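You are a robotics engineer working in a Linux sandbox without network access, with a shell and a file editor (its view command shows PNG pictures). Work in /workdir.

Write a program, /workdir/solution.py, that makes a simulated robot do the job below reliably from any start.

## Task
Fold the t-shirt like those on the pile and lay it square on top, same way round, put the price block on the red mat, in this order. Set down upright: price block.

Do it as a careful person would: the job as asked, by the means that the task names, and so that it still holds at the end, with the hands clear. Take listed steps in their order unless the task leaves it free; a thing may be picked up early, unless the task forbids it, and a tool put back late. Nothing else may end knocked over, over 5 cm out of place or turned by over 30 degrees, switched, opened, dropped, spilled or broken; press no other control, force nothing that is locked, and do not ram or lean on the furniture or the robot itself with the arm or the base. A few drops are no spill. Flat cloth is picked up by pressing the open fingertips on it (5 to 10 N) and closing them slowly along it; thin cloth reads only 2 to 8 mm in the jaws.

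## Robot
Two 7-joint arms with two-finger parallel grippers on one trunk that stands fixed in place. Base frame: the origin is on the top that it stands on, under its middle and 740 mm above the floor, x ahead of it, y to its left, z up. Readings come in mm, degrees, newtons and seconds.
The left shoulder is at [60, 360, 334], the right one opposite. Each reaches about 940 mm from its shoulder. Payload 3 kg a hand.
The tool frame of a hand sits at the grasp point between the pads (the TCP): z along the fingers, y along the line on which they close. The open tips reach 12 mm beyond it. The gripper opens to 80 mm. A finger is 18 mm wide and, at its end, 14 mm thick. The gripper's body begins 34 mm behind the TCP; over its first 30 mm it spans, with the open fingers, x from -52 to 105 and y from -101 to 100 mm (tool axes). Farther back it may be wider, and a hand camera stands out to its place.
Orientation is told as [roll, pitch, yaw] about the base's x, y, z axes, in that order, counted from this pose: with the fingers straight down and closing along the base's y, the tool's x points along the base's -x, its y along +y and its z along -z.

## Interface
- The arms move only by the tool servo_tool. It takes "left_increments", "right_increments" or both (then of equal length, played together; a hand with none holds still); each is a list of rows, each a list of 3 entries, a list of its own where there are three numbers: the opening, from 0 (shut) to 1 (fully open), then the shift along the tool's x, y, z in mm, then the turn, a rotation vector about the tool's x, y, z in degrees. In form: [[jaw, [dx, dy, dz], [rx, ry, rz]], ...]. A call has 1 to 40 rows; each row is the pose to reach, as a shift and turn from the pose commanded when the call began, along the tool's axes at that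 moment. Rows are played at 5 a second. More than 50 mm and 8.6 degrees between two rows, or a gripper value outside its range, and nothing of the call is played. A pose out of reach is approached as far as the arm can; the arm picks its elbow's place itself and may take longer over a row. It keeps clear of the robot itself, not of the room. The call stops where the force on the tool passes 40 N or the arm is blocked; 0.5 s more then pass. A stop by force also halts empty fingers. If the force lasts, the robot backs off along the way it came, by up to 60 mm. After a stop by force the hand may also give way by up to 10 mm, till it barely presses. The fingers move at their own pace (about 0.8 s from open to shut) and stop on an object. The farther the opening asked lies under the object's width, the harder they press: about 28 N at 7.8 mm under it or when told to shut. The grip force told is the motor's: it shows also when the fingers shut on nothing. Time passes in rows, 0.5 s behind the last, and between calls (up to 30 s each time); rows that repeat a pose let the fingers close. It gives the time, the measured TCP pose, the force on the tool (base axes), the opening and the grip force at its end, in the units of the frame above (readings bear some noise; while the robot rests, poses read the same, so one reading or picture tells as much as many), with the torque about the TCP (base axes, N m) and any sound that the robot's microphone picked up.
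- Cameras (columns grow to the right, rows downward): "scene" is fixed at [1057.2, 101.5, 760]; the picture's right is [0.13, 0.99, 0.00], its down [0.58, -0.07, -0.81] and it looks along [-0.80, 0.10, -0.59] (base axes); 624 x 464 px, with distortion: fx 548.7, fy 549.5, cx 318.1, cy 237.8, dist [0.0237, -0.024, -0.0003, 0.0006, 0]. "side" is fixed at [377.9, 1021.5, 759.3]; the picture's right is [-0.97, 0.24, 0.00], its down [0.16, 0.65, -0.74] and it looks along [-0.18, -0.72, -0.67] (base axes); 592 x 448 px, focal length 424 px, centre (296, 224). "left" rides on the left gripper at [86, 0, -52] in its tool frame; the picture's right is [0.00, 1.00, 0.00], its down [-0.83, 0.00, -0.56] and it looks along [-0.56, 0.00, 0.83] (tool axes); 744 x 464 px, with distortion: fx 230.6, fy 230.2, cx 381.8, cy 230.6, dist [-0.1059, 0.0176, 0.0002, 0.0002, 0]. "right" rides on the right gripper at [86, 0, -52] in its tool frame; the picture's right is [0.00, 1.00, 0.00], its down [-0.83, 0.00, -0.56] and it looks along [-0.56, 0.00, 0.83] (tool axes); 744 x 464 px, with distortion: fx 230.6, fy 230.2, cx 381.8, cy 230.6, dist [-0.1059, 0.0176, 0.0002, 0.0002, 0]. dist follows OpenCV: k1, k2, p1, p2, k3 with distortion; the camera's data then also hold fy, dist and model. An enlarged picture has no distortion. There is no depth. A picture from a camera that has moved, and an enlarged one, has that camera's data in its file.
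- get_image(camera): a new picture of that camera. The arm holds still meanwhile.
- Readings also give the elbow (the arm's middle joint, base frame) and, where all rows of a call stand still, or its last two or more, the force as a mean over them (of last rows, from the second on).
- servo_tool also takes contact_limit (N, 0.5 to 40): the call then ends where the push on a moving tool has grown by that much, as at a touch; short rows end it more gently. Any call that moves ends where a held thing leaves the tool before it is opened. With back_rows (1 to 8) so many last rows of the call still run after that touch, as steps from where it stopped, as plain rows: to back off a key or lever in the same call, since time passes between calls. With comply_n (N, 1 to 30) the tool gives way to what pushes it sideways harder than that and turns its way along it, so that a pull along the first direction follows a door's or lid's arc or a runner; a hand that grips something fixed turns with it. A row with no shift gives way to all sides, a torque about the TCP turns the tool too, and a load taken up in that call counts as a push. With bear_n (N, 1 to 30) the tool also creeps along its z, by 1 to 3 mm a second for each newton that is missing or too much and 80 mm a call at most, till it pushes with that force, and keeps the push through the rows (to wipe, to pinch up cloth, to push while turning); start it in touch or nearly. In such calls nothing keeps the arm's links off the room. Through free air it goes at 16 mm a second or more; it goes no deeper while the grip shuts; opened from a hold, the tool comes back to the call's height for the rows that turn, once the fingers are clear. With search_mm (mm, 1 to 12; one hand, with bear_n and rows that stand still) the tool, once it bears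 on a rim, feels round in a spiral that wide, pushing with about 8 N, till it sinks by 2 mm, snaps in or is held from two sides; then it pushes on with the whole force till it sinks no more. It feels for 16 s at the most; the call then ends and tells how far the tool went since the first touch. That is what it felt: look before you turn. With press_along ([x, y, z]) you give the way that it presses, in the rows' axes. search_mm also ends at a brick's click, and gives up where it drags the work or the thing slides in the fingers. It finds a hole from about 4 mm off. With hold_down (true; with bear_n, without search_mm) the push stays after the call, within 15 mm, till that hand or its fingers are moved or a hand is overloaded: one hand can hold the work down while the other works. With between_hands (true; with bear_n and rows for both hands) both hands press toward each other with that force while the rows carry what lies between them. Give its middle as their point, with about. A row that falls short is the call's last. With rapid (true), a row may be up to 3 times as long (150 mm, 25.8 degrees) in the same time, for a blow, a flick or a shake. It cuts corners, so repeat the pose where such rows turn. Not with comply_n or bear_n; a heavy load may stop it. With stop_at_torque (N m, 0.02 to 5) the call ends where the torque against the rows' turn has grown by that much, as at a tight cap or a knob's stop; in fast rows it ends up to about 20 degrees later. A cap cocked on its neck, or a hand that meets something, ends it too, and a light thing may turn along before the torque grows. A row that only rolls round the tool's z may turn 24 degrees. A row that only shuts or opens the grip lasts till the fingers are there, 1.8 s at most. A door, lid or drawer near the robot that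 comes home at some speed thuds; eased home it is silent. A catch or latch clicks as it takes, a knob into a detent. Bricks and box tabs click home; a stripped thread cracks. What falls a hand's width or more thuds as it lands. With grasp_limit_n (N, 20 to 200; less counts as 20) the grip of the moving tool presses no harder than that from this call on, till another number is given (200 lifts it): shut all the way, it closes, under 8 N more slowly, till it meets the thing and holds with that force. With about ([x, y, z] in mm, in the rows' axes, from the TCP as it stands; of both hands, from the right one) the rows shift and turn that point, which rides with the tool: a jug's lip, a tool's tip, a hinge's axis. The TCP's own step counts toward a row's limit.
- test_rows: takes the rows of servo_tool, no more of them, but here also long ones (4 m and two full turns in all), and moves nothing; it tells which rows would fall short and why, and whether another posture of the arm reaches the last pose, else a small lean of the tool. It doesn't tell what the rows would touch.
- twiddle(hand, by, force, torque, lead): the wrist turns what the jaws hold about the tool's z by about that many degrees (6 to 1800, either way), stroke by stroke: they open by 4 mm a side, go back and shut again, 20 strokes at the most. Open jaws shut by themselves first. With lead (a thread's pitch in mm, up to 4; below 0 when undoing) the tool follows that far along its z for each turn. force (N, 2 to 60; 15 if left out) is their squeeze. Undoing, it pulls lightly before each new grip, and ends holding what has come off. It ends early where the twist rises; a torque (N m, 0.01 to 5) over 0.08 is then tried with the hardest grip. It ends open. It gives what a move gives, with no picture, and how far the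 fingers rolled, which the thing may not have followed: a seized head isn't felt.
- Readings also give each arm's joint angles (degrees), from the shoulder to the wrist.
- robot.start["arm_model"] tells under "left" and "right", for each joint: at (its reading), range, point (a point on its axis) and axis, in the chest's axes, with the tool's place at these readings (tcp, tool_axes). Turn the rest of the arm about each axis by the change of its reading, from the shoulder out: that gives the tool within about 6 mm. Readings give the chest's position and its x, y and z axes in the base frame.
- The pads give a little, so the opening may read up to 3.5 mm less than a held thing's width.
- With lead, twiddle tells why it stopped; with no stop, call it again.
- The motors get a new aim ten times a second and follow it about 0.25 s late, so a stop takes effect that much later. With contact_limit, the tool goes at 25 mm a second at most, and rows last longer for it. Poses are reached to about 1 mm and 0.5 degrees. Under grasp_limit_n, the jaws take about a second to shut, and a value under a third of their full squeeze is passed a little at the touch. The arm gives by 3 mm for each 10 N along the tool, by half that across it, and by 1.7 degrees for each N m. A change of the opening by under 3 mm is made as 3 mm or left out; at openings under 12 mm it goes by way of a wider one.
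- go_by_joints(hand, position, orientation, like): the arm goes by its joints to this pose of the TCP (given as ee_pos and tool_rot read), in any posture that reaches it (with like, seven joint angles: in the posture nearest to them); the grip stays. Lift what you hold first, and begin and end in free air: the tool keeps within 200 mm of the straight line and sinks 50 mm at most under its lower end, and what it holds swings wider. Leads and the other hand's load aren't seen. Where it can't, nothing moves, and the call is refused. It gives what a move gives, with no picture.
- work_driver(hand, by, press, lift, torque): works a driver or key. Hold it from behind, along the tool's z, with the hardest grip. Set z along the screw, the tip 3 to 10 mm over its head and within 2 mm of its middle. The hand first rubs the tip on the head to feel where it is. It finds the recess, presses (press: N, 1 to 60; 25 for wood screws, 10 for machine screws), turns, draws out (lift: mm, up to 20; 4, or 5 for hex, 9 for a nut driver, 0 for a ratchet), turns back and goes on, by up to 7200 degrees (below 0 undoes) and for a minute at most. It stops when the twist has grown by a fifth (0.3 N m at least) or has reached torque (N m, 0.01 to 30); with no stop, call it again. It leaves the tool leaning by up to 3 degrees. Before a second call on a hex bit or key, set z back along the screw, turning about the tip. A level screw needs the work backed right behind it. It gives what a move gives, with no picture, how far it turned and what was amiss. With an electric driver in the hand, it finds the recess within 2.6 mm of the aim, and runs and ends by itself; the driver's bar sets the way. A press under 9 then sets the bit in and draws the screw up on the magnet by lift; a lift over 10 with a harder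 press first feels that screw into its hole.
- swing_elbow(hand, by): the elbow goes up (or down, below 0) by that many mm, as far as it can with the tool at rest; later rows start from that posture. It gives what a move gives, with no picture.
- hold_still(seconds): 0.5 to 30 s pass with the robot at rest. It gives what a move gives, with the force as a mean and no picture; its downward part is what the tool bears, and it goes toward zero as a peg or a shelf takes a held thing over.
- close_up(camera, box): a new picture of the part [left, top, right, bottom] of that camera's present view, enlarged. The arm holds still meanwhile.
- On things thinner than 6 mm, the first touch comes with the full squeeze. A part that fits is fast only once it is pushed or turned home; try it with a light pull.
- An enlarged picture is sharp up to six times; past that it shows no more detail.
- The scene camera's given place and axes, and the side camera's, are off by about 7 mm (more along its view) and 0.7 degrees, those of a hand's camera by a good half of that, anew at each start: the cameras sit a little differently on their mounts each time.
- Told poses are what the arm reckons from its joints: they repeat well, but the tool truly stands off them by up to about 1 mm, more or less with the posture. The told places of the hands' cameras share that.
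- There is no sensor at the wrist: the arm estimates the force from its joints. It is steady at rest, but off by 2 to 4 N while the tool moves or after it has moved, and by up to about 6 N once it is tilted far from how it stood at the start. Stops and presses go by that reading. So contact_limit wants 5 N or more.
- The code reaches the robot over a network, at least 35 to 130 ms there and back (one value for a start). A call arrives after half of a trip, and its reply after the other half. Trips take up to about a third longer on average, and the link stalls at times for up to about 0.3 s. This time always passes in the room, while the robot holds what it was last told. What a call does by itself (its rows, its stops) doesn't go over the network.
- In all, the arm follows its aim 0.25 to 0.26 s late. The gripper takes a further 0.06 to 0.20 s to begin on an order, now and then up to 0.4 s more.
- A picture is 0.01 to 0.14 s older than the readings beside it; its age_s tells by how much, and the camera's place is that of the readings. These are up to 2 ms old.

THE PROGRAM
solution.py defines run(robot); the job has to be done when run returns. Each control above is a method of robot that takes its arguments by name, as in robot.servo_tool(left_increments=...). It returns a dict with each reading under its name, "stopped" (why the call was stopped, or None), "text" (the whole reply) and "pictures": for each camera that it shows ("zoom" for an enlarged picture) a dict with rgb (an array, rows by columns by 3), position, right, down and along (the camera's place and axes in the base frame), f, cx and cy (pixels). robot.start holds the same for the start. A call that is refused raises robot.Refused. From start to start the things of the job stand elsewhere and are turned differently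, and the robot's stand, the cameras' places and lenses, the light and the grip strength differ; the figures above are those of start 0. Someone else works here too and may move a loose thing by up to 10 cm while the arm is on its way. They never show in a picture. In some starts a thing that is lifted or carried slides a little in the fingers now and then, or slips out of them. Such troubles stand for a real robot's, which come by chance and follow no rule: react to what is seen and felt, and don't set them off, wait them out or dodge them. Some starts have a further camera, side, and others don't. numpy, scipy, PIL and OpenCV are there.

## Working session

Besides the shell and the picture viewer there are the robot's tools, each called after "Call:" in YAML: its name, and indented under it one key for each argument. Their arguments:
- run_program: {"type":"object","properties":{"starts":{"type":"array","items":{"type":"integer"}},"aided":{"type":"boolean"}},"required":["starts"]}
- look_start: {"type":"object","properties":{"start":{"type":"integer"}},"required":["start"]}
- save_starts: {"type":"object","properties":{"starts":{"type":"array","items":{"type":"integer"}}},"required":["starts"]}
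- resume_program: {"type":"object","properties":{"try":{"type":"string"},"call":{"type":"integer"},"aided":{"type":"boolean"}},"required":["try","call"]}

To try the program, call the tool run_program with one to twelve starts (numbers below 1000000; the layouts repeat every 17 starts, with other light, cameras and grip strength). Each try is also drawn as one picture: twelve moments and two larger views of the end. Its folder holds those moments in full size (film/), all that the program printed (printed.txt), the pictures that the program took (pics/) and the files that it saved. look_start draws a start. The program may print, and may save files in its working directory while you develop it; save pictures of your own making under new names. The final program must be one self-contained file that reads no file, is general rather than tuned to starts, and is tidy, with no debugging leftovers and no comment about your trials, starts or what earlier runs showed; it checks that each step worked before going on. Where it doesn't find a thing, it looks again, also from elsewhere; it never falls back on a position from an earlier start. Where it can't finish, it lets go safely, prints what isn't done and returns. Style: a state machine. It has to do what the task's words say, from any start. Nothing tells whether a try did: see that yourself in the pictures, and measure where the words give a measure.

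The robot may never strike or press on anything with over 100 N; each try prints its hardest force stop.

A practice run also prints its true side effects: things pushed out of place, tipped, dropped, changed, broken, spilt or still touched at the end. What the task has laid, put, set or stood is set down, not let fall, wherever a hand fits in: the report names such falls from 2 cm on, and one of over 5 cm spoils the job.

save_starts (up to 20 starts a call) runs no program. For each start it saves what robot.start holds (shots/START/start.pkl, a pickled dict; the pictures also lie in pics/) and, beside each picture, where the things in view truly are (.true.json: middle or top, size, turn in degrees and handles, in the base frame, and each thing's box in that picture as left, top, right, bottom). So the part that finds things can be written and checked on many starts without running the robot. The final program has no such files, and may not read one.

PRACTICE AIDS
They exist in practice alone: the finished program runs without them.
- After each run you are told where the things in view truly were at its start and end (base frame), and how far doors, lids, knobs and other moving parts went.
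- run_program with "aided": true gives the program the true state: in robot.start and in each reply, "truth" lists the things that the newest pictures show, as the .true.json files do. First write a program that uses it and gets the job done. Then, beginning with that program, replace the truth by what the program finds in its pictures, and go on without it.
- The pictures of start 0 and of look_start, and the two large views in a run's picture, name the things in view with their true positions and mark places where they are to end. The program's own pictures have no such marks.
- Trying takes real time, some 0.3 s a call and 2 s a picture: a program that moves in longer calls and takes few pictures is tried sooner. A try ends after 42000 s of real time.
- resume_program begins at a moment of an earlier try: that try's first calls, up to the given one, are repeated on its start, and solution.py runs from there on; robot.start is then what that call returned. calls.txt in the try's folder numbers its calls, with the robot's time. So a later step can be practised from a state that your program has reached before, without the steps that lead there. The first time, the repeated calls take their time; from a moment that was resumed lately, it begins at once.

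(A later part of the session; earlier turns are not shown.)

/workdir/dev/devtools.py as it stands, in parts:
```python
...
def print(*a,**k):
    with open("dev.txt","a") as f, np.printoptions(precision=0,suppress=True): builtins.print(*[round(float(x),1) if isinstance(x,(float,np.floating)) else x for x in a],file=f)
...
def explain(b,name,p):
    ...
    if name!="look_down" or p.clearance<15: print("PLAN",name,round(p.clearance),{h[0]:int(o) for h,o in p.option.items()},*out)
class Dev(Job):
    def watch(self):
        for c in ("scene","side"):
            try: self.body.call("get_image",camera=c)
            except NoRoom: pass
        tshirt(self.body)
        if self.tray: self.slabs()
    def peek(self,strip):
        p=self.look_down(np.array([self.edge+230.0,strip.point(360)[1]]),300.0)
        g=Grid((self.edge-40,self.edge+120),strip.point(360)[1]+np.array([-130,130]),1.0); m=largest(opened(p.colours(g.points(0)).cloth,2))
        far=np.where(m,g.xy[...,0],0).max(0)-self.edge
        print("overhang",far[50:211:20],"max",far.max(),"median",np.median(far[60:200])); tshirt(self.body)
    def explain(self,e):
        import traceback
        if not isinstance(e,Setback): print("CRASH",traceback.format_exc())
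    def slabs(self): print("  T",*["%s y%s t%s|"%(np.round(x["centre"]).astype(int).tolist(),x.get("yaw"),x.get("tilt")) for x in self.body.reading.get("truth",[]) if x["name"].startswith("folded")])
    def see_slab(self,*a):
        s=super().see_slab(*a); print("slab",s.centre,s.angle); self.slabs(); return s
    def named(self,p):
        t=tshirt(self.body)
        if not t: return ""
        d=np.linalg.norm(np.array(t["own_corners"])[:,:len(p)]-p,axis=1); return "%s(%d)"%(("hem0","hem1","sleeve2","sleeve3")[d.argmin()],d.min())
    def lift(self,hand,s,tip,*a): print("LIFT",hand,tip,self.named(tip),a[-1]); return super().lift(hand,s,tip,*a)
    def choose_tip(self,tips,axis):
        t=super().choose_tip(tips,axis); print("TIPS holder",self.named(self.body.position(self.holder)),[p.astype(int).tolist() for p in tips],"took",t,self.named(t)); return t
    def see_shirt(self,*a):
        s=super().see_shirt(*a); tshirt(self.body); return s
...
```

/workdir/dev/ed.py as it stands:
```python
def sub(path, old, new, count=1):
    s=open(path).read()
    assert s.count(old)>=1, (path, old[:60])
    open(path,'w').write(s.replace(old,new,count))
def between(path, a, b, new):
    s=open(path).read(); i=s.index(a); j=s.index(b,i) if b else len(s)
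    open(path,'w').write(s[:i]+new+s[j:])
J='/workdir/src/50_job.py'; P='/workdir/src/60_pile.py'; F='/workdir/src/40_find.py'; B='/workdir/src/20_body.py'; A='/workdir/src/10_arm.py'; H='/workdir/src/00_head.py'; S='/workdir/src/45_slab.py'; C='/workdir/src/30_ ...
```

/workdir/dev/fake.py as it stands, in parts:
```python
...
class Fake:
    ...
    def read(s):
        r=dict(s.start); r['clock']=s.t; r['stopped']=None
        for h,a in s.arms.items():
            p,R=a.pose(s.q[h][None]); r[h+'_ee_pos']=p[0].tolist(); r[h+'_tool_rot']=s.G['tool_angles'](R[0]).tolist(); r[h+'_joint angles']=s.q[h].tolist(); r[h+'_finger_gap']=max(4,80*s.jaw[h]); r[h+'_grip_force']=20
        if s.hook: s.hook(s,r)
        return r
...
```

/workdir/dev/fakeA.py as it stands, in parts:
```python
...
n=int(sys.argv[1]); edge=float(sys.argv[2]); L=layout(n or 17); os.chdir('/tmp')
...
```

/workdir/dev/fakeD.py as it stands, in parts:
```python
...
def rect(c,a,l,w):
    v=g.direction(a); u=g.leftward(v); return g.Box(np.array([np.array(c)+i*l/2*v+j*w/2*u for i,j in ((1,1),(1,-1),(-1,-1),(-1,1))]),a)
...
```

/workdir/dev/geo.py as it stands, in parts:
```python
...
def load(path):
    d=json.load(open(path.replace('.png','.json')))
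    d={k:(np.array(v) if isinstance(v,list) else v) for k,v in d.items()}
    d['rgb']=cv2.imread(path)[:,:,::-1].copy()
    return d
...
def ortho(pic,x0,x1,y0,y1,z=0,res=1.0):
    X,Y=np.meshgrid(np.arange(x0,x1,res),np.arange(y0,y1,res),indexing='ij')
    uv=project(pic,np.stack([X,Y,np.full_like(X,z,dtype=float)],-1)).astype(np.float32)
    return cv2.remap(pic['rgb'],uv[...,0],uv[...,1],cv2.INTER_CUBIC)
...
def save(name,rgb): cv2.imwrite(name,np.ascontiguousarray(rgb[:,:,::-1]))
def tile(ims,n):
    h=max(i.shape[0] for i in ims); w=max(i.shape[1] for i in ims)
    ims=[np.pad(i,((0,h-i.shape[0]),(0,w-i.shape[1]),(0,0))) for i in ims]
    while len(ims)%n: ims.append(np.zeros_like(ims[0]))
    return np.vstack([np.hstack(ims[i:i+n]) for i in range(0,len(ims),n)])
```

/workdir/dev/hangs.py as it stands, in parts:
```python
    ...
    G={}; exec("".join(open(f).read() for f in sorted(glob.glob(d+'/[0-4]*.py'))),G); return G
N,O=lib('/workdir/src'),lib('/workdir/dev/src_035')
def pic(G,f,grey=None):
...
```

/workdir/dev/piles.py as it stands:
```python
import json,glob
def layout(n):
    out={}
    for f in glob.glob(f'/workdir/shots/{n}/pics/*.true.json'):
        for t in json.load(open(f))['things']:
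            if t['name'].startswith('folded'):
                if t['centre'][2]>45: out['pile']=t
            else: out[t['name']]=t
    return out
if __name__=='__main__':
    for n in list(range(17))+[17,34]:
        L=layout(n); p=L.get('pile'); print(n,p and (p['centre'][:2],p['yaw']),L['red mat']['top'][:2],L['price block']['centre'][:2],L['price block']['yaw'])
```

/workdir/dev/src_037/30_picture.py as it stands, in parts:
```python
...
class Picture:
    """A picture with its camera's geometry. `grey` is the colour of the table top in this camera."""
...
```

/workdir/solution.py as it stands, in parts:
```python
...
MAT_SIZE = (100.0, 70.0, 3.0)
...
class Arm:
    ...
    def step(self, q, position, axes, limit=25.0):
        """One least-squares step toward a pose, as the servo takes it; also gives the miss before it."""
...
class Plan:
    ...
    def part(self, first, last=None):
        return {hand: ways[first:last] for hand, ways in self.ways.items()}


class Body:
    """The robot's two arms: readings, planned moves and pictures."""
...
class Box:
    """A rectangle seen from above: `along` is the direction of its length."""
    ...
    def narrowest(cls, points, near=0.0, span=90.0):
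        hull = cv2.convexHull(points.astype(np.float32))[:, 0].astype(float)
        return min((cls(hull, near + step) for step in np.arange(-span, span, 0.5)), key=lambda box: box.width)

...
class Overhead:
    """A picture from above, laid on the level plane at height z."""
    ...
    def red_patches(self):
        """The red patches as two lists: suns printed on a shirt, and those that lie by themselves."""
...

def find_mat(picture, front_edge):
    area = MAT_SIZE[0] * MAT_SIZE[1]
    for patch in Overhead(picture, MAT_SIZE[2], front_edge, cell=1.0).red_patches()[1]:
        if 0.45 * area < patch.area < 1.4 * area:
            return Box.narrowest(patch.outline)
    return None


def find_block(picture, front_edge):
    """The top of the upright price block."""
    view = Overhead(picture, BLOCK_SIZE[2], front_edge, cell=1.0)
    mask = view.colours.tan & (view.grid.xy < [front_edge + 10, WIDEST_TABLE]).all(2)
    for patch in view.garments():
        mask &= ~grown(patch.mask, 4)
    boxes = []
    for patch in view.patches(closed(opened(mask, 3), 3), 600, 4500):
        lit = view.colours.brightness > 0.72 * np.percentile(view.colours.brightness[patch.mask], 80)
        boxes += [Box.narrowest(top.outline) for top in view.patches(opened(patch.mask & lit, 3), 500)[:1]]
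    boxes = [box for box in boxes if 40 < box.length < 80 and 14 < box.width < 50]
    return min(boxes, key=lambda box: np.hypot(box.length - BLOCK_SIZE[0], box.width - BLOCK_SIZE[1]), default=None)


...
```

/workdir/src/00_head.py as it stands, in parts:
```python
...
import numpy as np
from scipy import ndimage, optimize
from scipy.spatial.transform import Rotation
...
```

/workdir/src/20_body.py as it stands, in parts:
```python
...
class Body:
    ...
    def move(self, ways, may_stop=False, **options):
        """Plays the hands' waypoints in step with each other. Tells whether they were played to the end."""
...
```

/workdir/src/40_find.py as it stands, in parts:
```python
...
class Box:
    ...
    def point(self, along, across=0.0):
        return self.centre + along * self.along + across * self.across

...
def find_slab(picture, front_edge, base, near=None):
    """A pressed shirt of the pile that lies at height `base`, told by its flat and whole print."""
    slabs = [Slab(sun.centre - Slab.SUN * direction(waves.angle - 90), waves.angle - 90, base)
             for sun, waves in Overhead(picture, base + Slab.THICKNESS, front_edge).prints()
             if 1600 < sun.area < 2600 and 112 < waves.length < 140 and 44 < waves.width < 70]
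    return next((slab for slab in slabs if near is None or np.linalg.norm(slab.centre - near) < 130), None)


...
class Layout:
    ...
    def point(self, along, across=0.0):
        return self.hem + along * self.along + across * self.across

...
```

```bash
cd /workdir && cat > /tmp/tidy3.py <<'E'
import sys,re; sys.path.insert(0,'/workdir/dev')
from ed import *
between(F,'def find_mat(picture, front_edge):','def find_block(','''def find_mat(picture, front_edge):
    """The red area of the mat's size that is not printed on a shirt; the price block may part it in two."""
    patches = Overhead(picture, MAT_SIZE[2], front_edge, cell=1.0).red_patches()[1]
    for patch in patches:
        parts = [part for part in patches if np.linalg.norm(part.centre - patch.centre) < 75]
        if 0.45 < sum(part.area for part in parts) / (MAT_SIZE[0] * MAT_SIZE[1]) < 1.4:
            return Box.narrowest(np.concatenate([part.outline for part in parts]))
    return None


''')
D='/workdir/dev/devtools.py'
between(D,'    def peek(self,strip):','    def slabs(self)','''    def step(self,state):
        print("STATE",state.__name__,"call",self.body.robot.n)
        return super().step(state)
    def let_go(self):
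        import traceback
        e=sys.exc_info()[1]
        if e is not None:
            if not isinstance(e,Setback): print("CRASH",traceback.format_exc())
            self.watch()
        return super().let_go()
    def check_packet(self):
        try: return super().check_packet()
        finally:
            p=self.packet
            if p: print("packet", p.centre, p.angle, p.length, p.width, p.sides, "full", 100 * p.fullness, "sun", p.sun, "F", p.sun_to_fold)
    def shirt_offset(self,slab):
        o=super().shirt_offset(slab); print("offset",o); self.watch(); return o
''')
sub(D,'class Dev(Job):','''_plan=Body.plan
def _logged_plan(self,*a,**k):
    p=_plan(self,*a,**k); explain(self,"",p); return p
Body.plan=_logged_plan
class Dev(Job):''')
E
python3 /tmp/tidy3.py && cat > final.sh <<'E'
#!/bin/sh
cd /workdir; cat src/[0-8]*.py > solution.py; python3 -m py_compile solution.py; rm -rf __pycache__
E
chmod +x final.sh && ./final.sh && python3 - <<'E'
import ast,builtins,re
src=open('/workdir/solution.py').read(); t=ast.parse(src)
defs=[n.name for n in ast.walk(t) if isinstance(n,(ast.FunctionDef,ast.ClassDef))]
for d in sorted(set(defs)):
    if len(re.findall(r'\b'+d+r'\b',src))<2: print('unused',d)
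attrs={n.attr for n in ast.walk(t) if isinstance(n,ast.Attribute) and isinstance(n.ctx,ast.Store)}
loads={n.attr for n in ast.walk(t) if isinstance(n,ast.Attribute) and isinstance(n.ctx,ast.Load)}
print('attrs never read',attrs-loads)
import symtable
def walk(s):
    for x in s.get_symbols():
        if x.is_global() and x.is_referenced() and x.get_name() not in G and not hasattr(builtins,x.get_name()): print('undefined',s.get_name(),x.get_name())
        if s.get_type()=='function' and x.is_assigned() and not x.is_referenced() and not x.is_free() and x.get_name()!='_' and not any(x.get_name() in c.get_identifiers() for c in s.get_children()): print('unused local',s.get_name(),x.get_name())
    for c in s.get_children(): walk(c)
top=symtable.symtable(src,'s','exec'); G={x.get_name() for x in top.get_symbols() if x.is_assigned() or x.is_imported()}
walk(top)
for g in G:
    if len(re.findall(r'\b'+g+r'\b',src))<2: print('unused global',g)
selfcalls={n.attr for n in ast.walk(t) if isinstance(n,ast.Attribute) and isinstance(n.value,ast.Name) and n.value.id in('self','body')}
cls={x.id for n in ast.walk(t) if isinstance(n,ast.ClassDef) for a in n.body if isinstance(a,ast.Assign) for x in ast.walk(a) if isinstance(x,ast.Name)}
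print('unknown attrs',selfcalls-set(defs)-attrs-cls)
print(len(src.splitlines()))
E
sed -n 1,30p dev/fakeA.py | cut -c1-220; ls runs/037_start63 runs/037_start63/pics | head -30
```

```text
attrs never read set()
unused local seeds bearing
unused local __init__ chest
unused local spin_by sense
unused local plan now
unused local genexpr q
unused local largest count
unused local find_mat patch
unused local carved points
unused local __init__ points
unused local __init__ across
unused local __init__ band
unused local see_tips side
unused local spin axes
unused local spin a
unused local hang_at yaw
unused local hang_at leaning
unused local hang_at twist
unused local shove count
unused global optimize
unknown attrs set()
1884
"""fakeA.py N EDGE: runs the cloth states with made-up sightings, to check the kinematics"""
from fake import *
from piles import layout
G={}; exec(open('/workdir/solution.py').read(),G); G['print']=lambda *a:print('   ',*a) if a[0]=='PLAN' else 0; g=type('g',(),G)
n=int(sys.argv[1]); edge=float(sys.argv[2]); L=layout(n or 17); os.chdir('/tmp')
f=Fake(G,n); f.room.front_edge=edge; job=g.Job(f); job.edge=job.body.room.front_edge=edge
def rect(c,a,l,w):
    v=g.direction(a); u=g.leftward(v); return np.array([np.array(c)+i*l/2*v+j*w/2*u for i,j in ((1,1),(1,-1),(-1,-1),(-1,1))])
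def patch(*polys,sun=None):
    grid=g.Grid((0,600),(-650,400)); m=np.zeros(grid.xy.shape[:2],np.uint8)
    for p in polys: g.cv2.fillPoly(m,[((p-grid.origin)/2)[:,::-1].astype(np.int32)],1)
    p=g.Patch(grid,m>0); p.sun=sun; return p
job.pile=job.home=g.Slab(L['pile']['centre'][:2],L['pile']['yaw']-90,42)
t=L['yellow t-shirt']; c=np.array(t['centre'][:2]); s3=np.array(t['own_corners'][3][:2]); o=g.unit(s3-c)
ref=g.heading(o); G['find_sleeves']=lambda *a:[(c+132*g.direction(ref+3),g.direction(ref+3)),(c+114*g.direction(ref-149),g.direction(ref-153))]
def tips(p,h):
    s=g.SIDE[g.OTHER[job.holder]]; return [h+[-30,-30*s,-380],h+[40,-60*s,-370]] if len(p)==3 and not job.__dict__.pop('spun',0) else [h+[20,45*s,-380],h+[-40,20*s,-370]]
G['find_hanging_tips']=tips
sp=job.spin
def spin(*a): job.spun=1; sp(*a)
job.spin=spin
hem=edge-360; job.peek=lambda s:job.look_down(np.array([edge+230,0]),300.0)
strip=patch(rect((hem+205,0),0,410,176)); packet=patch(rect((edge+22-109,0),0,218,180),sun=1)
shapes={'lift_heap':patch(rect(c,0,200,220),rect(c+[0,100],0,50,120)),'lay_flat':patch(rect((310,-10),-6,200,295)),'measure_shirt':patch(rect((hem+200,0),0,400,298),rect((hem+310,0),0,120,405)),'fold_in_half':strip}
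def go(state,stop):
    while state!=stop:
        G['find_shirt']=lambda *a,k=state.__name__:shapes[k]
        job.tries[state]+=1; state=state()
if len(sys.argv)>3:
    shapes['lift_far_end']=patch(rect((310,20),90,500,150))
runs/037_start63:
calls.txt
dev.txt
film
film.png
log.pkl
pics
printed.txt
solution.py

runs/037_start63/pics:
000_left.json
000_left.png
000_right.json
000_right.png
000_scene.json
000_scene.png
000_side.json
000_side.png
003_right.json
003_right.png
007_left.json
007_left.png
010_left.json
010_left.png
018_left.json
018_left.png
021_left.json
021_left.png
023_left.json
```

```bash
cd /workdir && sed -i 's/from scipy import ndimage, optimize/from scipy import ndimage/' src/00_head.py && ./mk.sh dev/e13.py && cd dev && (timeout 250 python3 fakeA.py 3 432 2>&1 | tail -12 | cut -c1-200; timeout 250 python3 fakeB.py 3 2>&1 | tail -14 | cut -c1-200)
```

```text
    PLAN see_tips 27 {'l': 0}
    PLAN spin 35 {'r': 0}
    PLAN see_tips 35 {'l': 0}
    PLAN take_tip 35 {'l': 0}
    PLAN spread_hem 26 {'l': 7, 'r': 0}
    PLAN hang_at 35 {'l': 0}
    PLAN see_tips 24 {'r': 0}
    PLAN see_tips 27 {'r': 0}
    PLAN spin 35 {'l': 0}
    PLAN see_tips 35 {'r': 0}
    PLAN take_tip 35 {'r': 0}
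    PLAN spread_hem 26 {'l': 0, 'r': 4}
LAYOUT 3
    block -> [382. 835.]
    SETBACK load_tray the shirt's print was not found
```

```bash
cd /workdir/dev && cat fakeB.py | cut -c1-260
```

```text
"""fakeB.py N: the pile states with made-up sightings, to check the kinematics"""
from fake import *
from piles import layout
G={}; exec(open('/workdir/solution.py').read(),G); G['print']=lambda *a:print('   ',*[x for x in a if isinstance(x,(str,int,dict))]) if a[0]=='PLAN' and (a[2]<18 or a[1]=='square_shirt') else 0; g=type('g',(),G)
n=int(sys.argv[1]); L=layout(n or 17); os.chdir('/tmp'); edge=L['red mat']['top'][0]+85
f=Fake(G,n); f.room.front_edge=edge; job=g.Job(f); job.edge=job.body.room.front_edge=edge
def rect(c,a,l,w):
    v=g.direction(a); u=g.leftward(v); return g.Box(np.array([np.array(c)+i*l/2*v+j*w/2*u for i,j in ((1,1),(1,-1),(-1,-1),(-1,1))]),a)
job.pile=job.home=pile=g.Slab(L['pile']['centre'][:2],L['pile']['yaw']-90,42); W=dict(slab=pile,block=rect(L['price block']['centre'][:2],L['price block']['yaw'],56,28))
py=float(sys.argv[2]) if len(sys.argv)>2 else 10
G['find_slab']=lambda p,e,base,near=None: W['slab'] if base else g.Slab(near-[3,0],0,0)
G['find_block']=lambda *a:W['block']; G['find_mat']=lambda *a:rect(L['red mat']['top'][:2],90,100,70)
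pk=rect((edge+27-109,py),4,218,172); pk.sun=np.array([10,2]); pk.sun_to_fold=99; pk.sides=np.array([-80,80]); job.packet=pk; job.mat=G['find_mat']()
def check_packet(): return job.load_tray
job.check_packet=check_packet
offs=iter([[-42,0],[-44,3],[8,0]]); job.shirt_offset=lambda s:np.array(next(offs))
gap=job.body.gap
def fakegap(h):
    fr=sys._getframe(1)
    return 13 if fr.f_code.co_name=='ferry' else fr.f_locals['width'] if fr.f_code.co_name=='move_block' else gap(h)
job.body.gap=fakegap
mb=job.move_block
def move_block(b,goal,l): print('    block ->',goal.round()); mb(b,goal,l); W['block']=rect(goal,90,56,28)
job.move_block=move_block
state=job.clear_front; k=0
print('LAYOUT',n)
try:
  while state:
    name=state.__name__; state=state()
    if name=='slide_tray_out': W['slab']=g.Slab(pile.point(42),pile.angle,42)
except g.Setback as e: print('    SETBACK',state.__name__,e)
```

```bash
cd /workdir/dev && python3 - <<'E'
s=open('fakeB.py').read()
s=s.replace("G['find_block']=","G['find_sun']=lambda p,e,z,near:rect(near,0,5,5)\nG['find_block']=",1)
s=s.replace("gap=job.body.gap\n","gap=job.body.gap\nmv=job.body.move\ndef move(w,may_stop=False,**o):\n    r=mv(w,may_stop,**o); return False if o.get('contact_limit')==7 else r\njob.body.move=move\n",1)
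open('fakeB.py','w').write(s)
E
timeout 250 python3 fakeB.py 3 2>&1 | tail -14 | cut -c1-200; timeout 280 python3 fakeD.py 1 0 2>&1 | tail -8 | cut -c1-200
```

```text
LAYOUT 3
    block -> [382. 835.]
    PLAN square_shirt 28 {'l': 0}
    PLAN square_shirt 28 {'l': 0}
    block -> [347. 565.]
take_tip 0.0s
check_packet 0.0s
    PLAN ferry 35 {'l': 1}
fetch_tray 0.1s
check_packet 0.0s
    PLAN load_tray 22 {'l': 25, 'r': 3} between=21@[437, 80, 161]
    SETBACK load_tray the shirt's print was not found
['fold the t-shirt', 'lay it square on the pile', 'put the price block on the red mat']
```

```bash
cd /workdir && ./final.sh && cp solution.py dev/final_v1.py && grep -c "" solution.py && grep -n "open(\|truth" solution.py | head
```

```text
1884
```

Call:
run_program:
  starts: [100,101,102,103,104,105,106,107,108,109,110,111]

```text
start 100: the program ran to its end; ended at 414 s after 178 calls; force stops 1, the hardest at 48 N; side effects: none; picture: runs/038_start100/film.png
truly, at the start (base frame, mm): yellow t-shirt middle [237.0, -55.0, 26.0], its own corners (two of the hem, then the upper outer ends) [[223.0, -42.0, 1.0], [231.0, -109.0, 1.0], [237.0, -150.0, 5.0], [206.0, 38.0, 1.0]], the middle of its top edge [191.0, -161.0, 1.0], 24% lying open; price block middle [384.0, 644.0, 18.0], turned -89.0 degrees; red mat top [347.0, 565.0, 3.0], turned 90.0 degrees; folded yellow t-shirt middle [146.0, 572.0, 52.0], turned 61.0 degrees; folded yellow t-shirt middle [148.0, 576.0, 31.0], turned 62.0 degrees
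truly, at the end (base frame, mm): yellow t-shirt middle [139.0, 578.0, 78.0], its own corners (two of the hem, then the upper outer ends) [[66.0, 582.0, 71.0], [86.0, 627.0, 71.0], [73.0, 602.0, 71.0], [107.0, 641.0, 72.0]], the middle of its top edge [55.0, 642.0, 58.0], 26% lying open; price block middle [345.0, 567.0, 21.0], turned -149.0 degrees; red mat top [347.0, 565.0, 3.0], turned 90.0 degrees; folded yellow t-shirt middle [148.0, 573.0, 52.0], turned 62.0 degrees; folded yellow t-shirt middle [146.0, 577.0, 31.0], turned 63.0 degrees; folded yellow t-shirt middle [139.0, 574.0, 10.0], turned 60.0 degrees
The job is done.

start 101: the program ran to its end; ended at 433 s after 189 calls; force stops 1, the hardest at 48 N; side effects: none; picture: runs/038_start101/film.png
truly, at the start (base frame, mm): yellow t-shirt middle [290.0, -196.0, 26.0], its own corners (two of the hem, then the upper outer ends) [[274.0, -185.0, 1.0], [293.0, -249.0, 1.0], [306.0, -289.0, 5.0], [244.0, -108.0, 1.0]], the middle of its top edge [262.0, -307.0, 1.0], 24% lying open; price block middle [334.0, 724.0, 18.0], turned 92.0 degrees; red mat top [397.0, 465.0, 3.0], turned 90.0 degrees; folded yellow t-shirt middle [178.0, 540.0, 52.0], turned 78.0 degrees; folded yellow t-shirt middle [177.0, 554.0, 31.0], turned 79.0 degrees; folded yellow t-shirt middle [170.0, 547.0, 10.0], turned 77.0 degrees
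truly, at the end (base frame, mm): yellow t-shirt middle [185.0, 545.0, 77.0], its own corners (two of the hem, then the upper outer ends) [[111.0, 546.0, 75.0], [128.0, 603.0, 67.0], [125.0, 579.0, 72.0], [136.0, 558.0, 79.0]], the middle of its top edge [89.0, 579.0, 64.0], 26% lying open; price block middle [401.0, 466.0, 21.0], turned 2.0 degrees; red mat top [397.0, 465.0, 3.0], turned 90.0 degrees; folded yellow t-shirt middle [178.0, 540.0, 52.0], turned 78.0 degrees; folded yellow t-shirt middle [177.0, 554.0, 31.0], turned 79.0 degrees; folded yellow t-shirt middle [170.0, 547.0, 10.0], turned 77.0 degrees
The job is done.

start 102: the program ran to its end; ended at 451 s after 194 calls; force stops 0; side effects: none; picture: runs/038_start102/film.png
truly, at the start (base frame, mm): yellow t-shirt middle [233.0, -87.0, 26.0], its own corners (two of the hem, then the upper outer ends) [[215.0, -82.0, 1.0], [254.0, -136.0, 1.0], [279.0, -170.0, 5.0], [161.0, -20.0, 1.0]], the middle of its top edge [244.0, -201.0, 1.0], 24% lying open; price block middle [302.0, 683.0, 18.0], turned -17.0 degrees; red mat top [347.0, 515.0, 3.0], turned 90.0 degrees; folded yellow t-shirt middle [92.0, 570.0, 52.0], turned 102.0 degrees; folded yellow t-shirt middle [86.0, 571.0, 31.0], turned 104.0 degrees; folded yellow t-shirt middle [81.0, 563.0, 10.0], turned 101.0 degrees
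truly, at the end (base frame, mm): yellow t-shirt middle [96.0, 570.0, 76.0], its own corners (two of the hem, then the upper outer ends) [[34.0, 532.0, 71.0], [17.0, 603.0, 71.0], [30.0, 552.0, 85.0], [42.0, 586.0, 71.0]], the middle of its top edge [-9.0, 549.0, 72.0], 26% lying open; price block middle [347.0, 516.0, 21.0], turned -18.0 degrees; red mat top [347.0, 515.0, 3.0], turned 90.0 degrees; folded yellow t-shirt middle [92.0, 573.0, 52.0], turned 103.0 degrees; folded yellow t-shirt middle [84.0, 571.0, 31.0], turned 104.0 degrees; folded yellow t-shirt middle [80.0, 563.0, 10.0], turned 101.0 degrees
The job is done.

start 103: the program ran to its end; ended at 430 s after 191 calls; force stops 0; side effects: none; picture: runs/038_start103/film.png
truly, at the start (base frame, mm): yellow t-shirt middle [241.0, 34.0, 26.0], its own corners (two of the hem, then the upper outer ends) [[223.0, 40.0, 1.0], [257.0, -17.0, 1.0], [280.0, -53.0, 5.0], [174.0, 107.0, 1.0]], the middle of its top edge [242.0, -81.0, 1.0], 24% lying open; price block middle [311.0, 762.0, 18.0], turned -114.0 degrees; red mat top [347.0, 565.0, 3.0], turned 90.0 degrees; folded yellow t-shirt middle [192.0, 558.0, 52.0], turned 96.0 degrees; folded yellow t-shirt middle [185.0, 559.0, 31.0], turned 97.0 degrees; folded yellow t-shirt middle [180.0, 554.0, 10.0], turned 94.0 degrees
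truly, at the end (base frame, mm): yellow t-shirt middle [197.0, 558.0, 76.0], its own corners (two of the hem, then the upper outer ends) [[148.0, 528.0, 74.0], [115.0, 596.0, 69.0], [136.0, 548.0, 85.0], [135.0, 529.0, 69.0]], the middle of its top edge [101.0, 554.0, 64.0], 28% lying open; price block middle [345.0, 566.0, 21.0], turned -176.0 degrees; red mat top [347.0, 565.0, 3.0], turned 90.0 degrees; folded yellow t-shirt middle [190.0, 562.0, 52.0], turned 94.0 degrees; folded yellow t-shirt middle [178.0, 558.0, 31.0], turned 97.0 degrees; folded yellow t-shirt middle [174.0, 554.0, 10.0], turned 94.0 degrees
Setback in put_block: the fingers shut on nothing
The job is done.

start 104: the program ran to its end; ended at 713 s after 321 calls; force stops 0; side effects: none; picture: runs/038_start104/film.png
truly, at the start (base frame, mm): yellow t-shirt middle [146.0, 8.0, 26.0], its own corners (two of the hem, then the upper outer ends) [[132.0, 21.0, 1.0], [140.0, -46.0, 1.0], [146.0, -87.0, 5.0], [115.0, 102.0, 1.0]], the middle of its top edge [100.0, -98.0, 1.0], 24% lying open; price block middle [277.0, 688.0, 18.0], turned -33.0 degrees; red mat top [347.0, 565.0, 3.0], turned 90.0 degrees; folded yellow t-shirt middle [64.0, 597.0, 52.0], turned 91.0 degrees; folded yellow t-shirt middle [58.0, 603.0, 31.0], turned 92.0 degrees; folded yellow t-shirt middle [55.0, 599.0, 10.0], turned 89.0 degrees
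truly, at the end (base frame, mm): yellow t-shirt middle [77.0, 601.0, 77.0], its own corners (two of the hem, then the upper outer ends) [[41.0, 595.0, 80.0], [-7.0, 659.0, 72.0], [4.0, 653.0, 79.0], [26.0, 543.0, 82.0]], the middle of its top edge [-26.0, 599.0, 64.0], 25% lying open; price block middle [347.0, 566.0, 21.0], turned -9.0 degrees; red mat top [347.0, 565.0, 3.0], turned 90.0 degrees; folded yellow t-shirt middle [67.0, 600.0, 52.0], turned 89.0 degrees; folded yellow t-shirt middle [56.0, 603.0, 31.0], turned 92.0 degrees; folded yellow t-shirt middle [53.0, 599.0, 10.0], turned 89.0 degrees
Setback in check_packet: the shirt is not folded neatly
Setback in put_block: the fingers shut on nothing
The job is done.

start 105: the program ran to its end; ended at 473 s after 194 calls; force stops 0; side effects: none; picture: runs/038_start105/film.png
truly, at the start (base frame, mm): yellow t-shirt middle [176.0, -32.0, 26.0], its own corners (two of the hem, then the upper outer ends) [[159.0, -24.0, 1.0], [189.0, -83.0, 1.0], [208.0, -121.0, 5.0], [114.0, 46.0, 1.0]], the middle of its top edge [169.0, -146.0, 1.0], 24% lying open; price block middle [372.0, 685.0, 18.0], turned 116.0 degrees; red mat top [347.0, 565.0, 3.0], turned 90.0 degrees; folded yellow t-shirt middle [167.0, 654.0, 52.0], turned 109.0 degrees
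truly, at the end (base frame, mm): yellow t-shirt middle [172.0, 657.0, 77.0], its own corners (two of the hem, then the upper outer ends) [[127.0, 586.0, 82.0], [81.0, 676.0, 75.0], [101.0, 706.0, 80.0], [174.0, 608.0, 81.0]], the middle of its top edge [74.0, 615.0, 64.0], 25% lying open; price block middle [345.0, 566.0, 21.0], turned 143.0 degrees; red mat top [347.0, 565.0, 3.0], turned 90.0 degrees; folded yellow t-shirt middle [167.0, 653.0, 52.0], turned 110.0 degrees; folded yellow t-shirt middle [154.0, 658.0, 31.0], turned 111.0 degrees; folded yellow t-shirt middle [152.0, 649.0, 10.0], turned 108.0 degrees
The job is done.

start 106: the program ran to its end; ended at 414 s after 179 calls; force stops 0; side effects: none; picture: runs/038_start106/film.png
truly, at the start (base frame, mm): yellow t-shirt middle [179.0, -6.0, 26.0], its own corners (two of the hem, then the upper outer ends) [[160.0, -4.0, 1.0], [207.0, -52.0, 1.0], [237.0, -81.0, 5.0], [97.0, 49.0, 1.0]], the middle of its top edge [207.0, -118.0, 1.0], 24% lying open; price block middle [309.0, 718.0, 18.0], turned -155.0 degrees; red mat top [347.0, 515.0, 3.0], turned 90.0 degrees; folded yellow t-shirt middle [109.0, 561.0, 52.0], turned 71.0 degrees; folded yellow t-shirt middle [109.0, 570.0, 31.0], turned 72.0 degrees; folded yellow t-shirt middle [102.0, 565.0, 10.0], turned 70.0 degrees
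truly, at the end (base frame, mm): yellow t-shirt middle [118.0, 557.0, 76.0], its own corners (two of the hem, then the upper outer ends) [[43.0, 573.0, 76.0], [29.0, 626.0, 69.0], [102.0, 627.0, 71.0], [89.0, 485.0, 76.0]], the middle of its top edge [24.0, 580.0, 72.0], 25% lying open; price block middle [345.0, 515.0, 21.0], turned 176.0 degrees; red mat top [347.0, 515.0, 3.0], turned 90.0 degrees; folded yellow t-shirt middle [111.0, 559.0, 52.0], turned 73.0 degrees; folded yellow t-shirt middle [108.0, 571.0, 31.0], turned 72.0 degrees; folded yellow t-shirt middle [101.0, 565.0, 10.0], turned 70.0 degrees
The job is done.

start 107: the program ran to its end; ended at 456 s after 204 calls; force stops 0; side effects: none; picture: runs/038_start107/film.png
truly, at the start (base frame, mm): yellow t-shirt middle [248.0, -52.0, 26.0], its own corners (two of the hem, then the upper outer ends) [[229.0, -50.0, 1.0], [277.0, -96.0, 1.0], [308.0, -125.0, 5.0], [164.0, 1.0, 1.0]], the middle of its top edge [280.0, -162.0, 1.0], 24% lying open; price block middle [399.0, 756.0, 18.0], turned -127.0 degrees; red mat top [397.0, 565.0, 3.0], turned 90.0 degrees; folded yellow t-shirt middle [177.0, 574.0, 52.0], turned 108.0 degrees; folded yellow t-shirt middle [171.0, 579.0, 31.0], turned 109.0 degrees; folded yellow t-shirt middle [167.0, 570.0, 10.0], turned 106.0 degrees
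truly, at the end (base frame, mm): yellow t-shirt middle [175.0, 573.0, 77.0], its own corners (two of the hem, then the upper outer ends) [[127.0, 523.0, 69.0], [101.0, 579.0, 70.0], [93.0, 585.0, 72.0], [123.0, 530.0, 71.0]], the middle of its top edge [74.0, 527.0, 76.0], 26% lying open; price block middle [398.0, 565.0, 21.0], turned -175.0 degrees; red mat top [397.0, 565.0, 3.0], turned 90.0 degrees; folded yellow t-shirt middle [174.0, 576.0, 52.0], turned 109.0 degrees; folded yellow t-shirt middle [157.0, 575.0, 31.0], turned 109.0 degrees; folded yellow t-shirt middle [154.0, 566.0, 10.0], turned 107.0 degrees
Setback in put_block: stopped in row 8 (left hand): the force on the tool changed by as much as was asked; the commanded pose now lies on the row's line, as far along as the tool got
Setback in put_block: stopped in row 1 (left hand): the force on the tool changed by as much as was asked; the commanded pose now lies on the row's line, as far along as the tool got
The job is done.

start 108: the program ran to its end; ended at 437 s after 194 calls; force stops 1, the hardest at 50 N; side effects: none; picture: runs/038_start108/film.png
truly, at the start (base frame, mm): yellow t-shirt middle [213.0, 25.0, 26.0], its own corners (two of the hem, then the upper outer ends) [[198.0, 37.0, 1.0], [214.0, -28.0, 1.0], [225.0, -69.0, 5.0], [170.0, 115.0, 1.0]], the middle of its top edge [180.0, -85.0, 1.0], 24% lying open; price block middle [398.0, 606.0, 18.0], turned 98.0 degrees; red mat top [347.0, 565.0, 3.0], turned 90.0 degrees; folded yellow t-shirt middle [130.0, 586.0, 52.0], turned 83.0 degrees; folded yellow t-shirt middle [128.0, 598.0, 31.0], turned 84.0 degrees
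truly, at the end (base frame, mm): yellow t-shirt middle [136.0, 585.0, 76.0], its own corners (two of the hem, then the upper outer ends) [[60.0, 584.0, 78.0], [66.0, 646.0, 77.0], [72.0, 618.0, 71.0], [85.0, 555.0, 71.0]], the middle of its top edge [40.0, 588.0, 74.0], 26% lying open; price block middle [346.0, 564.0, 21.0], turned 3.0 degrees; red mat top [347.0, 565.0, 3.0], turned 90.0 degrees; folded yellow t-shirt middle [130.0, 591.0, 52.0], turned 84.0 degrees; folded yellow t-shirt middle [125.0, 598.0, 31.0], turned 84.0 degrees; folded yellow t-shirt middle [120.0, 595.0, 10.0], turned 82.0 degrees
The job is done.

start 109: the program ran to its end; ended at 417 s after 168 calls; force stops 0; side effects: shop tees was pushed out of place; picture: runs/038_start109/film.png
truly, at the start (base frame, mm): yellow t-shirt middle [258.0, -45.0, 26.0], its own corners (two of the hem, then the upper outer ends) [[239.0, -45.0, 1.0], [290.0, -88.0, 1.0], [322.0, -115.0, 5.0], [171.0, 3.0, 1.0]], the middle of its top edge [296.0, -154.0, 1.0], 24% lying open; price block middle [326.0, 578.0, 18.0], turned 95.0 degrees; red mat top [397.0, 515.0, 3.0], turned 90.0 degrees; folded yellow t-shirt middle [136.0, 565.0, 52.0], turned 68.0 degrees; folded yellow t-shirt middle [137.0, 572.0, 31.0], turned 69.0 degrees; folded yellow t-shirt middle [130.0, 566.0, 10.0], turned 66.0 degrees
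truly, at the end (base frame, mm): yellow t-shirt middle [348.0, 255.0, 26.0], its own corners (two of the hem, then the upper outer ends) [[306.0, 239.0, 5.0], [308.0, 288.0, 5.0], [295.0, 293.0, 2.0], [323.0, 221.0, 13.0]], the middle of its top edge [220.0, 257.0, 2.0], 28% lying open; price block middle [326.0, 578.0, 18.0], turned 95.0 degrees; red mat top [397.0, 515.0, 3.0], turned 90.0 degrees; folded yellow t-shirt middle [451.0, 254.0, 10.0], turned 89.0 degrees
Setback in return_tray: stopped in row 10 (left hand): the held thing left the tool; the commanded pose is now the measured one
Not done: lay it square on the pile; put the price block on the red mat; put the pile's top shirt back.

start 110: the program ran to its end; ended at 448 s after 195 calls; force stops 0; side effects: none; picture: runs/038_start110/film.png
truly, at the start (base frame, mm): yellow t-shirt middle [254.0, -52.0, 26.0], its own corners (two of the hem, then the upper outer ends) [[236.0, -47.0, 1.0], [276.0, -101.0, 1.0], [302.0, -134.0, 5.0], [180.0, 14.0, 1.0]], the middle of its top edge [268.0, -166.0, 1.0], 24% lying open; price block middle [396.0, 600.0, 18.0], turned 73.0 degrees; red mat top [397.0, 465.0, 3.0], turned 90.0 degrees; folded yellow t-shirt middle [211.0, 546.0, 52.0], turned 87.0 degrees; folded yellow t-shirt middle [208.0, 555.0, 31.0], turned 88.0 degrees; folded yellow t-shirt middle [203.0, 551.0, 10.0], turned 85.0 degrees
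truly, at the end (base frame, mm): yellow t-shirt middle [217.0, 545.0, 75.0], its own corners (two of the hem, then the upper outer ends) [[137.0, 521.0, 72.0], [142.0, 609.0, 74.0], [164.0, 515.0, 80.0], [156.0, 544.0, 72.0]], the middle of its top edge [115.0, 555.0, 64.0], 27% lying open; price block middle [398.0, 465.0, 21.0], turned 16.0 degrees; red mat top [397.0, 465.0, 3.0], turned 90.0 degrees; folded yellow t-shirt middle [212.0, 546.0, 52.0], turned 88.0 degrees; folded yellow t-shirt middle [206.0, 555.0, 31.0], turned 88.0 degrees; folded yellow t-shirt middle [201.0, 551.0, 10.0], turned 86.0 degrees
The job is done.

start 111: the program ran to its end; ended at 552 s after 242 calls; force stops 0; side effects: none; picture: runs/038_start111/film.png
truly, at the start (base frame, mm): yellow t-shirt middle [315.0, -424.0, 26.0], its own corners (two of the hem, then the upper outer ends) [[299.0, -415.0, 1.0], [324.0, -477.0, 1.0], [340.0, -516.0, 5.0], [261.0, -342.0, 1.0]], the middle of its top edge [298.0, -538.0, 1.0], 24% lying open; price block middle [372.0, 234.0, 18.0], turned -26.0 degrees; red mat top [397.0, 115.0, 3.0], turned 90.0 degrees; folded yellow t-shirt middle [219.0, 36.0, 52.0], turned 71.0 degrees; folded yellow t-shirt middle [219.0, 45.0, 31.0], turned 72.0 degrees
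truly, at the end (base frame, mm): yellow t-shirt middle [213.0, 43.0, 76.0], its own corners (two of the hem, then the upper outer ends) [[137.0, 29.0, 77.0], [125.0, 86.0, 70.0], [161.0, 80.0, 73.0], [146.0, 47.0, 76.0]], the middle of its top edge [109.0, 58.0, 64.0], 27% lying open; price block middle [397.0, 113.0, 21.0], turned 63.0 degrees; red mat top [397.0, 115.0, 3.0], turned 90.0 degrees; folded yellow t-shirt middle [210.0, 45.0, 52.0], turned 83.0 degrees; folded yellow t-shirt middle [203.0, 54.0, 31.0], turned 81.0 degrees; folded yellow t-shirt middle [205.0, 49.0, 10.0], turned 83.0 degrees
The job is done.
```

View /workdir/runs/038_start109/film.png

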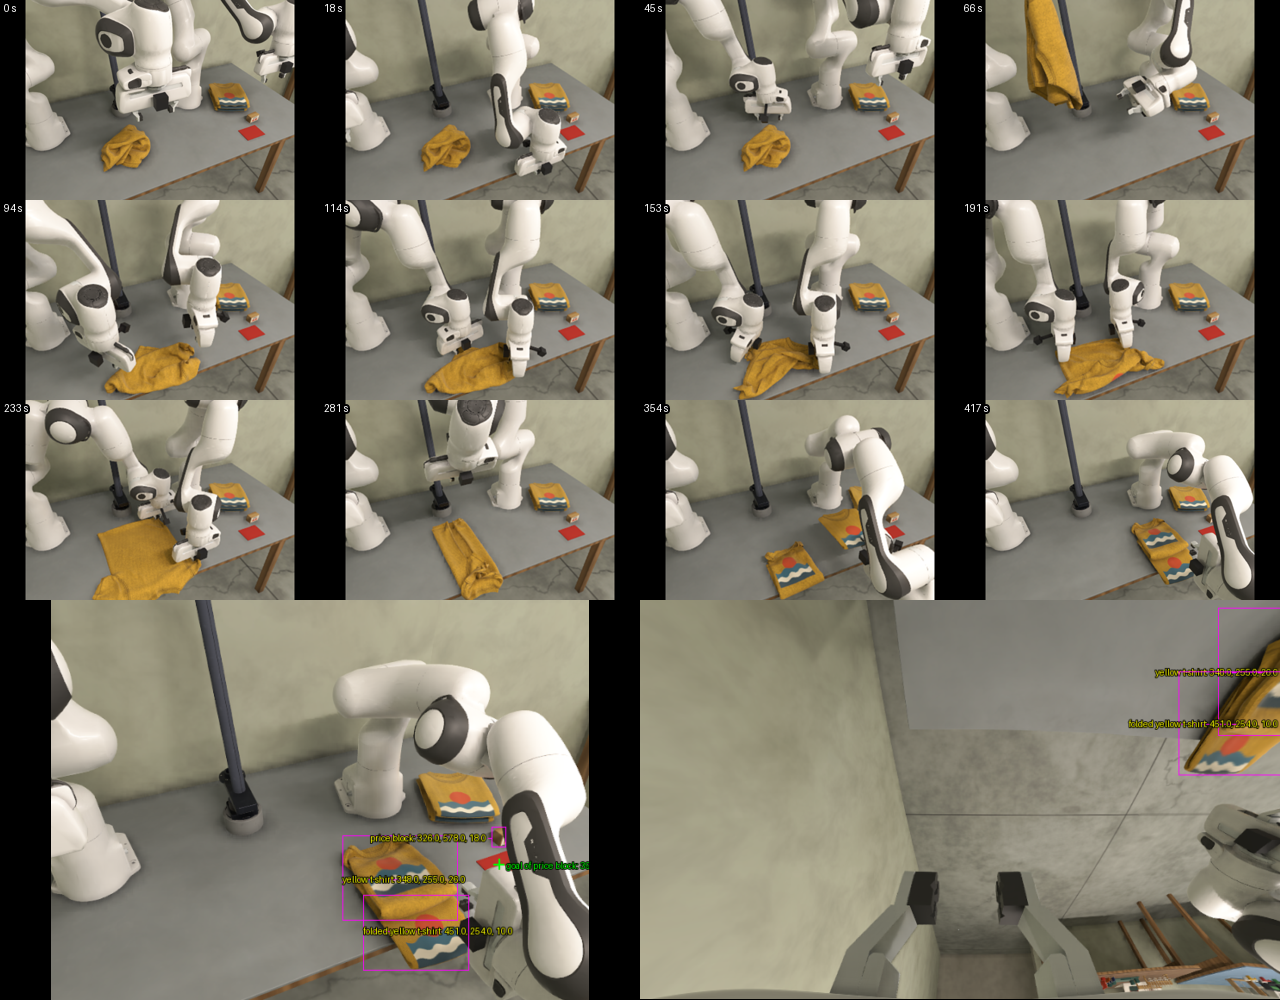

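```bash
cd /workdir && tail -16 runs/038_start109/calls.txt | cut -c1-260; ls runs/038_start109/film; ls runs/038_start100/pics | tail -12; cat dev/finals.py dev/geo.py | cut -c1-240
```

```text
153 375.6 s go_by_joints
154 377.6 s servo_tool
155 380.1 s servo_tool
156 386.6 s servo_tool
157 392.5 s servo_tool
158 395.3 s servo_tool
159 398.2 s go_by_joints
160 401.6 s go_by_joints
161 403.2 s servo_tool
162 403.3 s get_image
163 406.2 s go_by_joints
164 409.4 s servo_tool
165 411.4 s servo_tool
166 414.3 s servo_tool
167 415.9 s servo_tool
168 417.2 s servo_tool
00_0s.png
01_18s.png
02_45s.png
03_66s.png
04_94s.png
05_114s.png
06_153s.png
07_191s.png
08_233s.png
09_281s.png
10_354s.png
11_417s.png
198_left.json
198_left.png
200_left.json
200_left.png
202_left.json
202_left.png
212_left.json
212_left.png
215_left.json
215_left.png
217_left.json
217_left.png
"""finals.py RUN...: the overhead views on the tray and on the pile"""
import sys,glob,os,re
from geo import *
from spreads import calls
rows=[]
for run in sys.argv[1:]:
  for d in sorted(glob.glob('/workdir/runs/%s*'%run)):
    txt=open(d+'/dev.txt').read()
    cs=calls(d); idx=[n for n,c in enumerate(cs) if c[0]=='get_image' and c[1]['camera']=='left']
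    fs=[f for f in sorted(glob.glob(d+'/pics/*_left.png')) if '/000_' not in f]
    if len(fs)!=len(idx): print(d,'mismatch'); continue
    a=re.findall(r'STATE return_tray call (\d+)',txt); b=re.findall(r'STATE put_block call (\d+)',txt)
    ims=[]
    for ns,z in ((a,45),(b,88)):
        if not ns: continue
        k=max(i for i,n in enumerate(idx) if n<int(ns[0])); p=load(fs[k]); t=[t for t in cs[idx[k]][2].get('truth',[]) if t['name']=='yellow t-shirt']
        c=np.array(t[0]['centre'][:2]) if t else p['position'][:2]-[25,0]; res=1.0; x0,y0=c-160
        im=ortho(p,x0,x0+320,y0,y0+320,z,res); cv2.putText(im,d.split('/')[-1].replace('_start',' ')+(' top %d'%t[0]['top_z'] if t else ''),(4,16),0,0.6,(255,0,255),2); ims.append(im)
    if ims: rows.append(np.vstack(ims+[np.zeros_like(ims[0])]*(2-len(ims))))
save('/tmp/s.png',tile(rows,5))
import cv2, numpy as np, json, pickle
def load(path):
    d=json.load(open(path.replace('.png','.json')))
    d={k:(np.array(v) if isinstance(v,list) else v) for k,v in d.items()}
    d['rgb']=cv2.imread(path)[:,:,::-1].copy()
    return d
def project(pic,P):
    d=np.asarray(P,float)-pic['position']
    z=d@pic['along']; ok=z>1; z=np.where(ok,z,1)
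    x=d@pic['right']/z; y=d@pic['down']/z
    r2=x*x+y*y
    if 'dist' in pic and pic['dist'] is not None:
        k1,k2,p1,p2,k3=pic['dist']
        ok&=r2<(8 if pic['f']<300 else 1.0)
        s=1+k1*r2+k2*r2**2+k3*r2**3
        x,y=x*s+2*p1*x*y+p2*(r2+2*x*x), y*s+p1*(r2+2*y*y)+2*p2*x*y
    u=pic['f']*x+pic['cx']; v=pic.get('fy',pic['f'])*y+pic['cy']
    return np.stack([np.where(ok,u,-1e4),np.where(ok,v,-1e4)],-1)
def ortho(pic,x0,x1,y0,y1,z=0,res=1.0):
    X,Y=np.meshgrid(np.arange(x0,x1,res),np.arange(y0,y1,res),indexing='ij')
    uv=project(pic,np.stack([X,Y,np.full_like(X,z,dtype=float)],-1)).astype(np.float32)
    return cv2.remap(pic['rgb'],uv[...,0],uv[...,1],cv2.INTER_CUBIC)
def grid(im,x0,y0,res,step=100):
    im=im.copy()
    for x in range(int(np.ceil(x0/step))*step,int(x0+im.shape[0]*res),step):
        r=int((x-x0)/res); im[r,::3]=(0,255,255); cv2.putText(im,str(x),(2,r-2),0,0.4,(255,0,0),1)
    for y in range(int(np.ceil(y0/step))*step,int(y0+im.shape[1]*res),step):
        c=int((y-y0)/res); im[::3,c]=(0,255,255); cv2.putText(im,str(y),(c+2,12),0,0.4,(255,0,0),1)
    return im
def save(name,rgb): cv2.imwrite(name,np.ascontiguousarray(rgb[:,:,::-1]))
def tile(ims,n):
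    h=max(i.shape[0] for i in ims); w=max(i.shape[1] for i in ims)
    ims=[np.pad(i,((0,h-i.shape[0]),(0,w-i.shape[1]),(0,0))) for i in ims]
    while len(ims)%n: ims.append(np.zeros_like(ims[0]))
    return np.vstack([np.hstack(ims[i:i+n]) for i in range(0,len(ims),n)])
```

```bash
cd /workdir && grep -l "left the tool" runs/*/dev.txt runs/*/printed.txt | head -40; grep -h -B3 "STOP.*left the tool" runs/*/dev.txt | cut -c1-190 | head -60; echo; grep -c "STATE return_tray" runs/03[0-7]*/dev.txt | grep -v ":0" | wc -l; grep -c "STATE fetch_tray" runs/*/dev.txt | grep -v ":0" | wc -l; grep -c "STATE return_tray" runs/*/dev.txt | grep -v ":0" | wc -l
```

```text
runs/033_start6/dev.txt
runs/038_start109/printed.txt
  #11 servo t=198 (+1.5, real 7) L [449, 74, 15] [-80, -1, -81] F[-7, 0, 4] gap 79.8/0.1 R [449, -67, 16] [80, -2, 75] F[0, 3, 0] gap 79.8/0.1 
  #14 servo t=200 (+1.4, real 8) L [463, 73, 12] [-80, -1, -81] F[-6, 1, 6] gap 16.0/0.0 R [463, -67, 12] [80, -2, 75] F[0, 3, 4] gap 16.0/0.0 
  #15 servo t=206 (+6.0, real 71) L [463, 73, 12] [-80, -1, -81] F[-6, 1, 6] gap 4.2/6.6 R [463, -67, 12] [80, -2, 75] F[0, 3, 5] gap 1.5/34.1 
  #18 servo t=209 (+2.7, real 26) L [629, 78, 116] [-36, -7, -84] F[-2, 1, 3] gap 4.2/6.5 R [632, -63, 116] [36, -13, 82] F[0, 3, 1] gap 0.0/26.2 STOP stopped in row 11 (right hand): the hel

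31
33
33
```

```bash
cd /workdir && cat > dev/ends.py <<'E'
"""ends.py RUN...: the last overhead view of the pile in final (undev) tries, with the pile's outline"""
import sys,glob,os,re
from geo import *
G={}; exec(open('/workdir/dev/final_v1.py').read(),G); g=type('g',(),G)
ims=[]
for run in sys.argv[1:]:
  for d in sorted(glob.glob('/workdir/runs/%s*'%run)):
    fs=sorted(f for f in glob.glob(d+'/pics/*_left.png') if '/000_' not in f)
    first=None
    for f in fs[:9]:
        p=load(f); s=g.find_slab(g.Picture(p),500,42)
        if s is not None and (first is None or np.linalg.norm(p['position'][:2]-s.centre)<best): first=s; best=np.linalg.norm(p['position'][:2]-s.centre)
    cand=[f for f in fs[-16:] if load(f)['position'][2]>400 and np.linalg.norm(load(f)['position'][:2]-[max(first.centre[0],170),first.centre[1]])<32]
    if not cand: print(d,'none'); continue
    p=load(cand[-1]); x0,y0=first.centre-165
    im=ortho(p,x0,x0+330,y0,y0+330,80,1.0)
    q=np.array([first.point(a*108,b*94.5) for a,b in((1,1),(1,-1),(-1,-1),(-1,1))])-[x0,y0]
    cv2.polylines(im,[q[:,::-1].round().astype(np.int32)],True,(0,255,255),1)
    cv2.putText(im,d.split('/')[-1].replace('_start',' '),(4,16),0,0.6,(255,0,255),2); ims.append(im)
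save('/tmp/s.png',tile(ims,4))
E
cd dev && python3 ends.py 038
```

```text
(no output)
```

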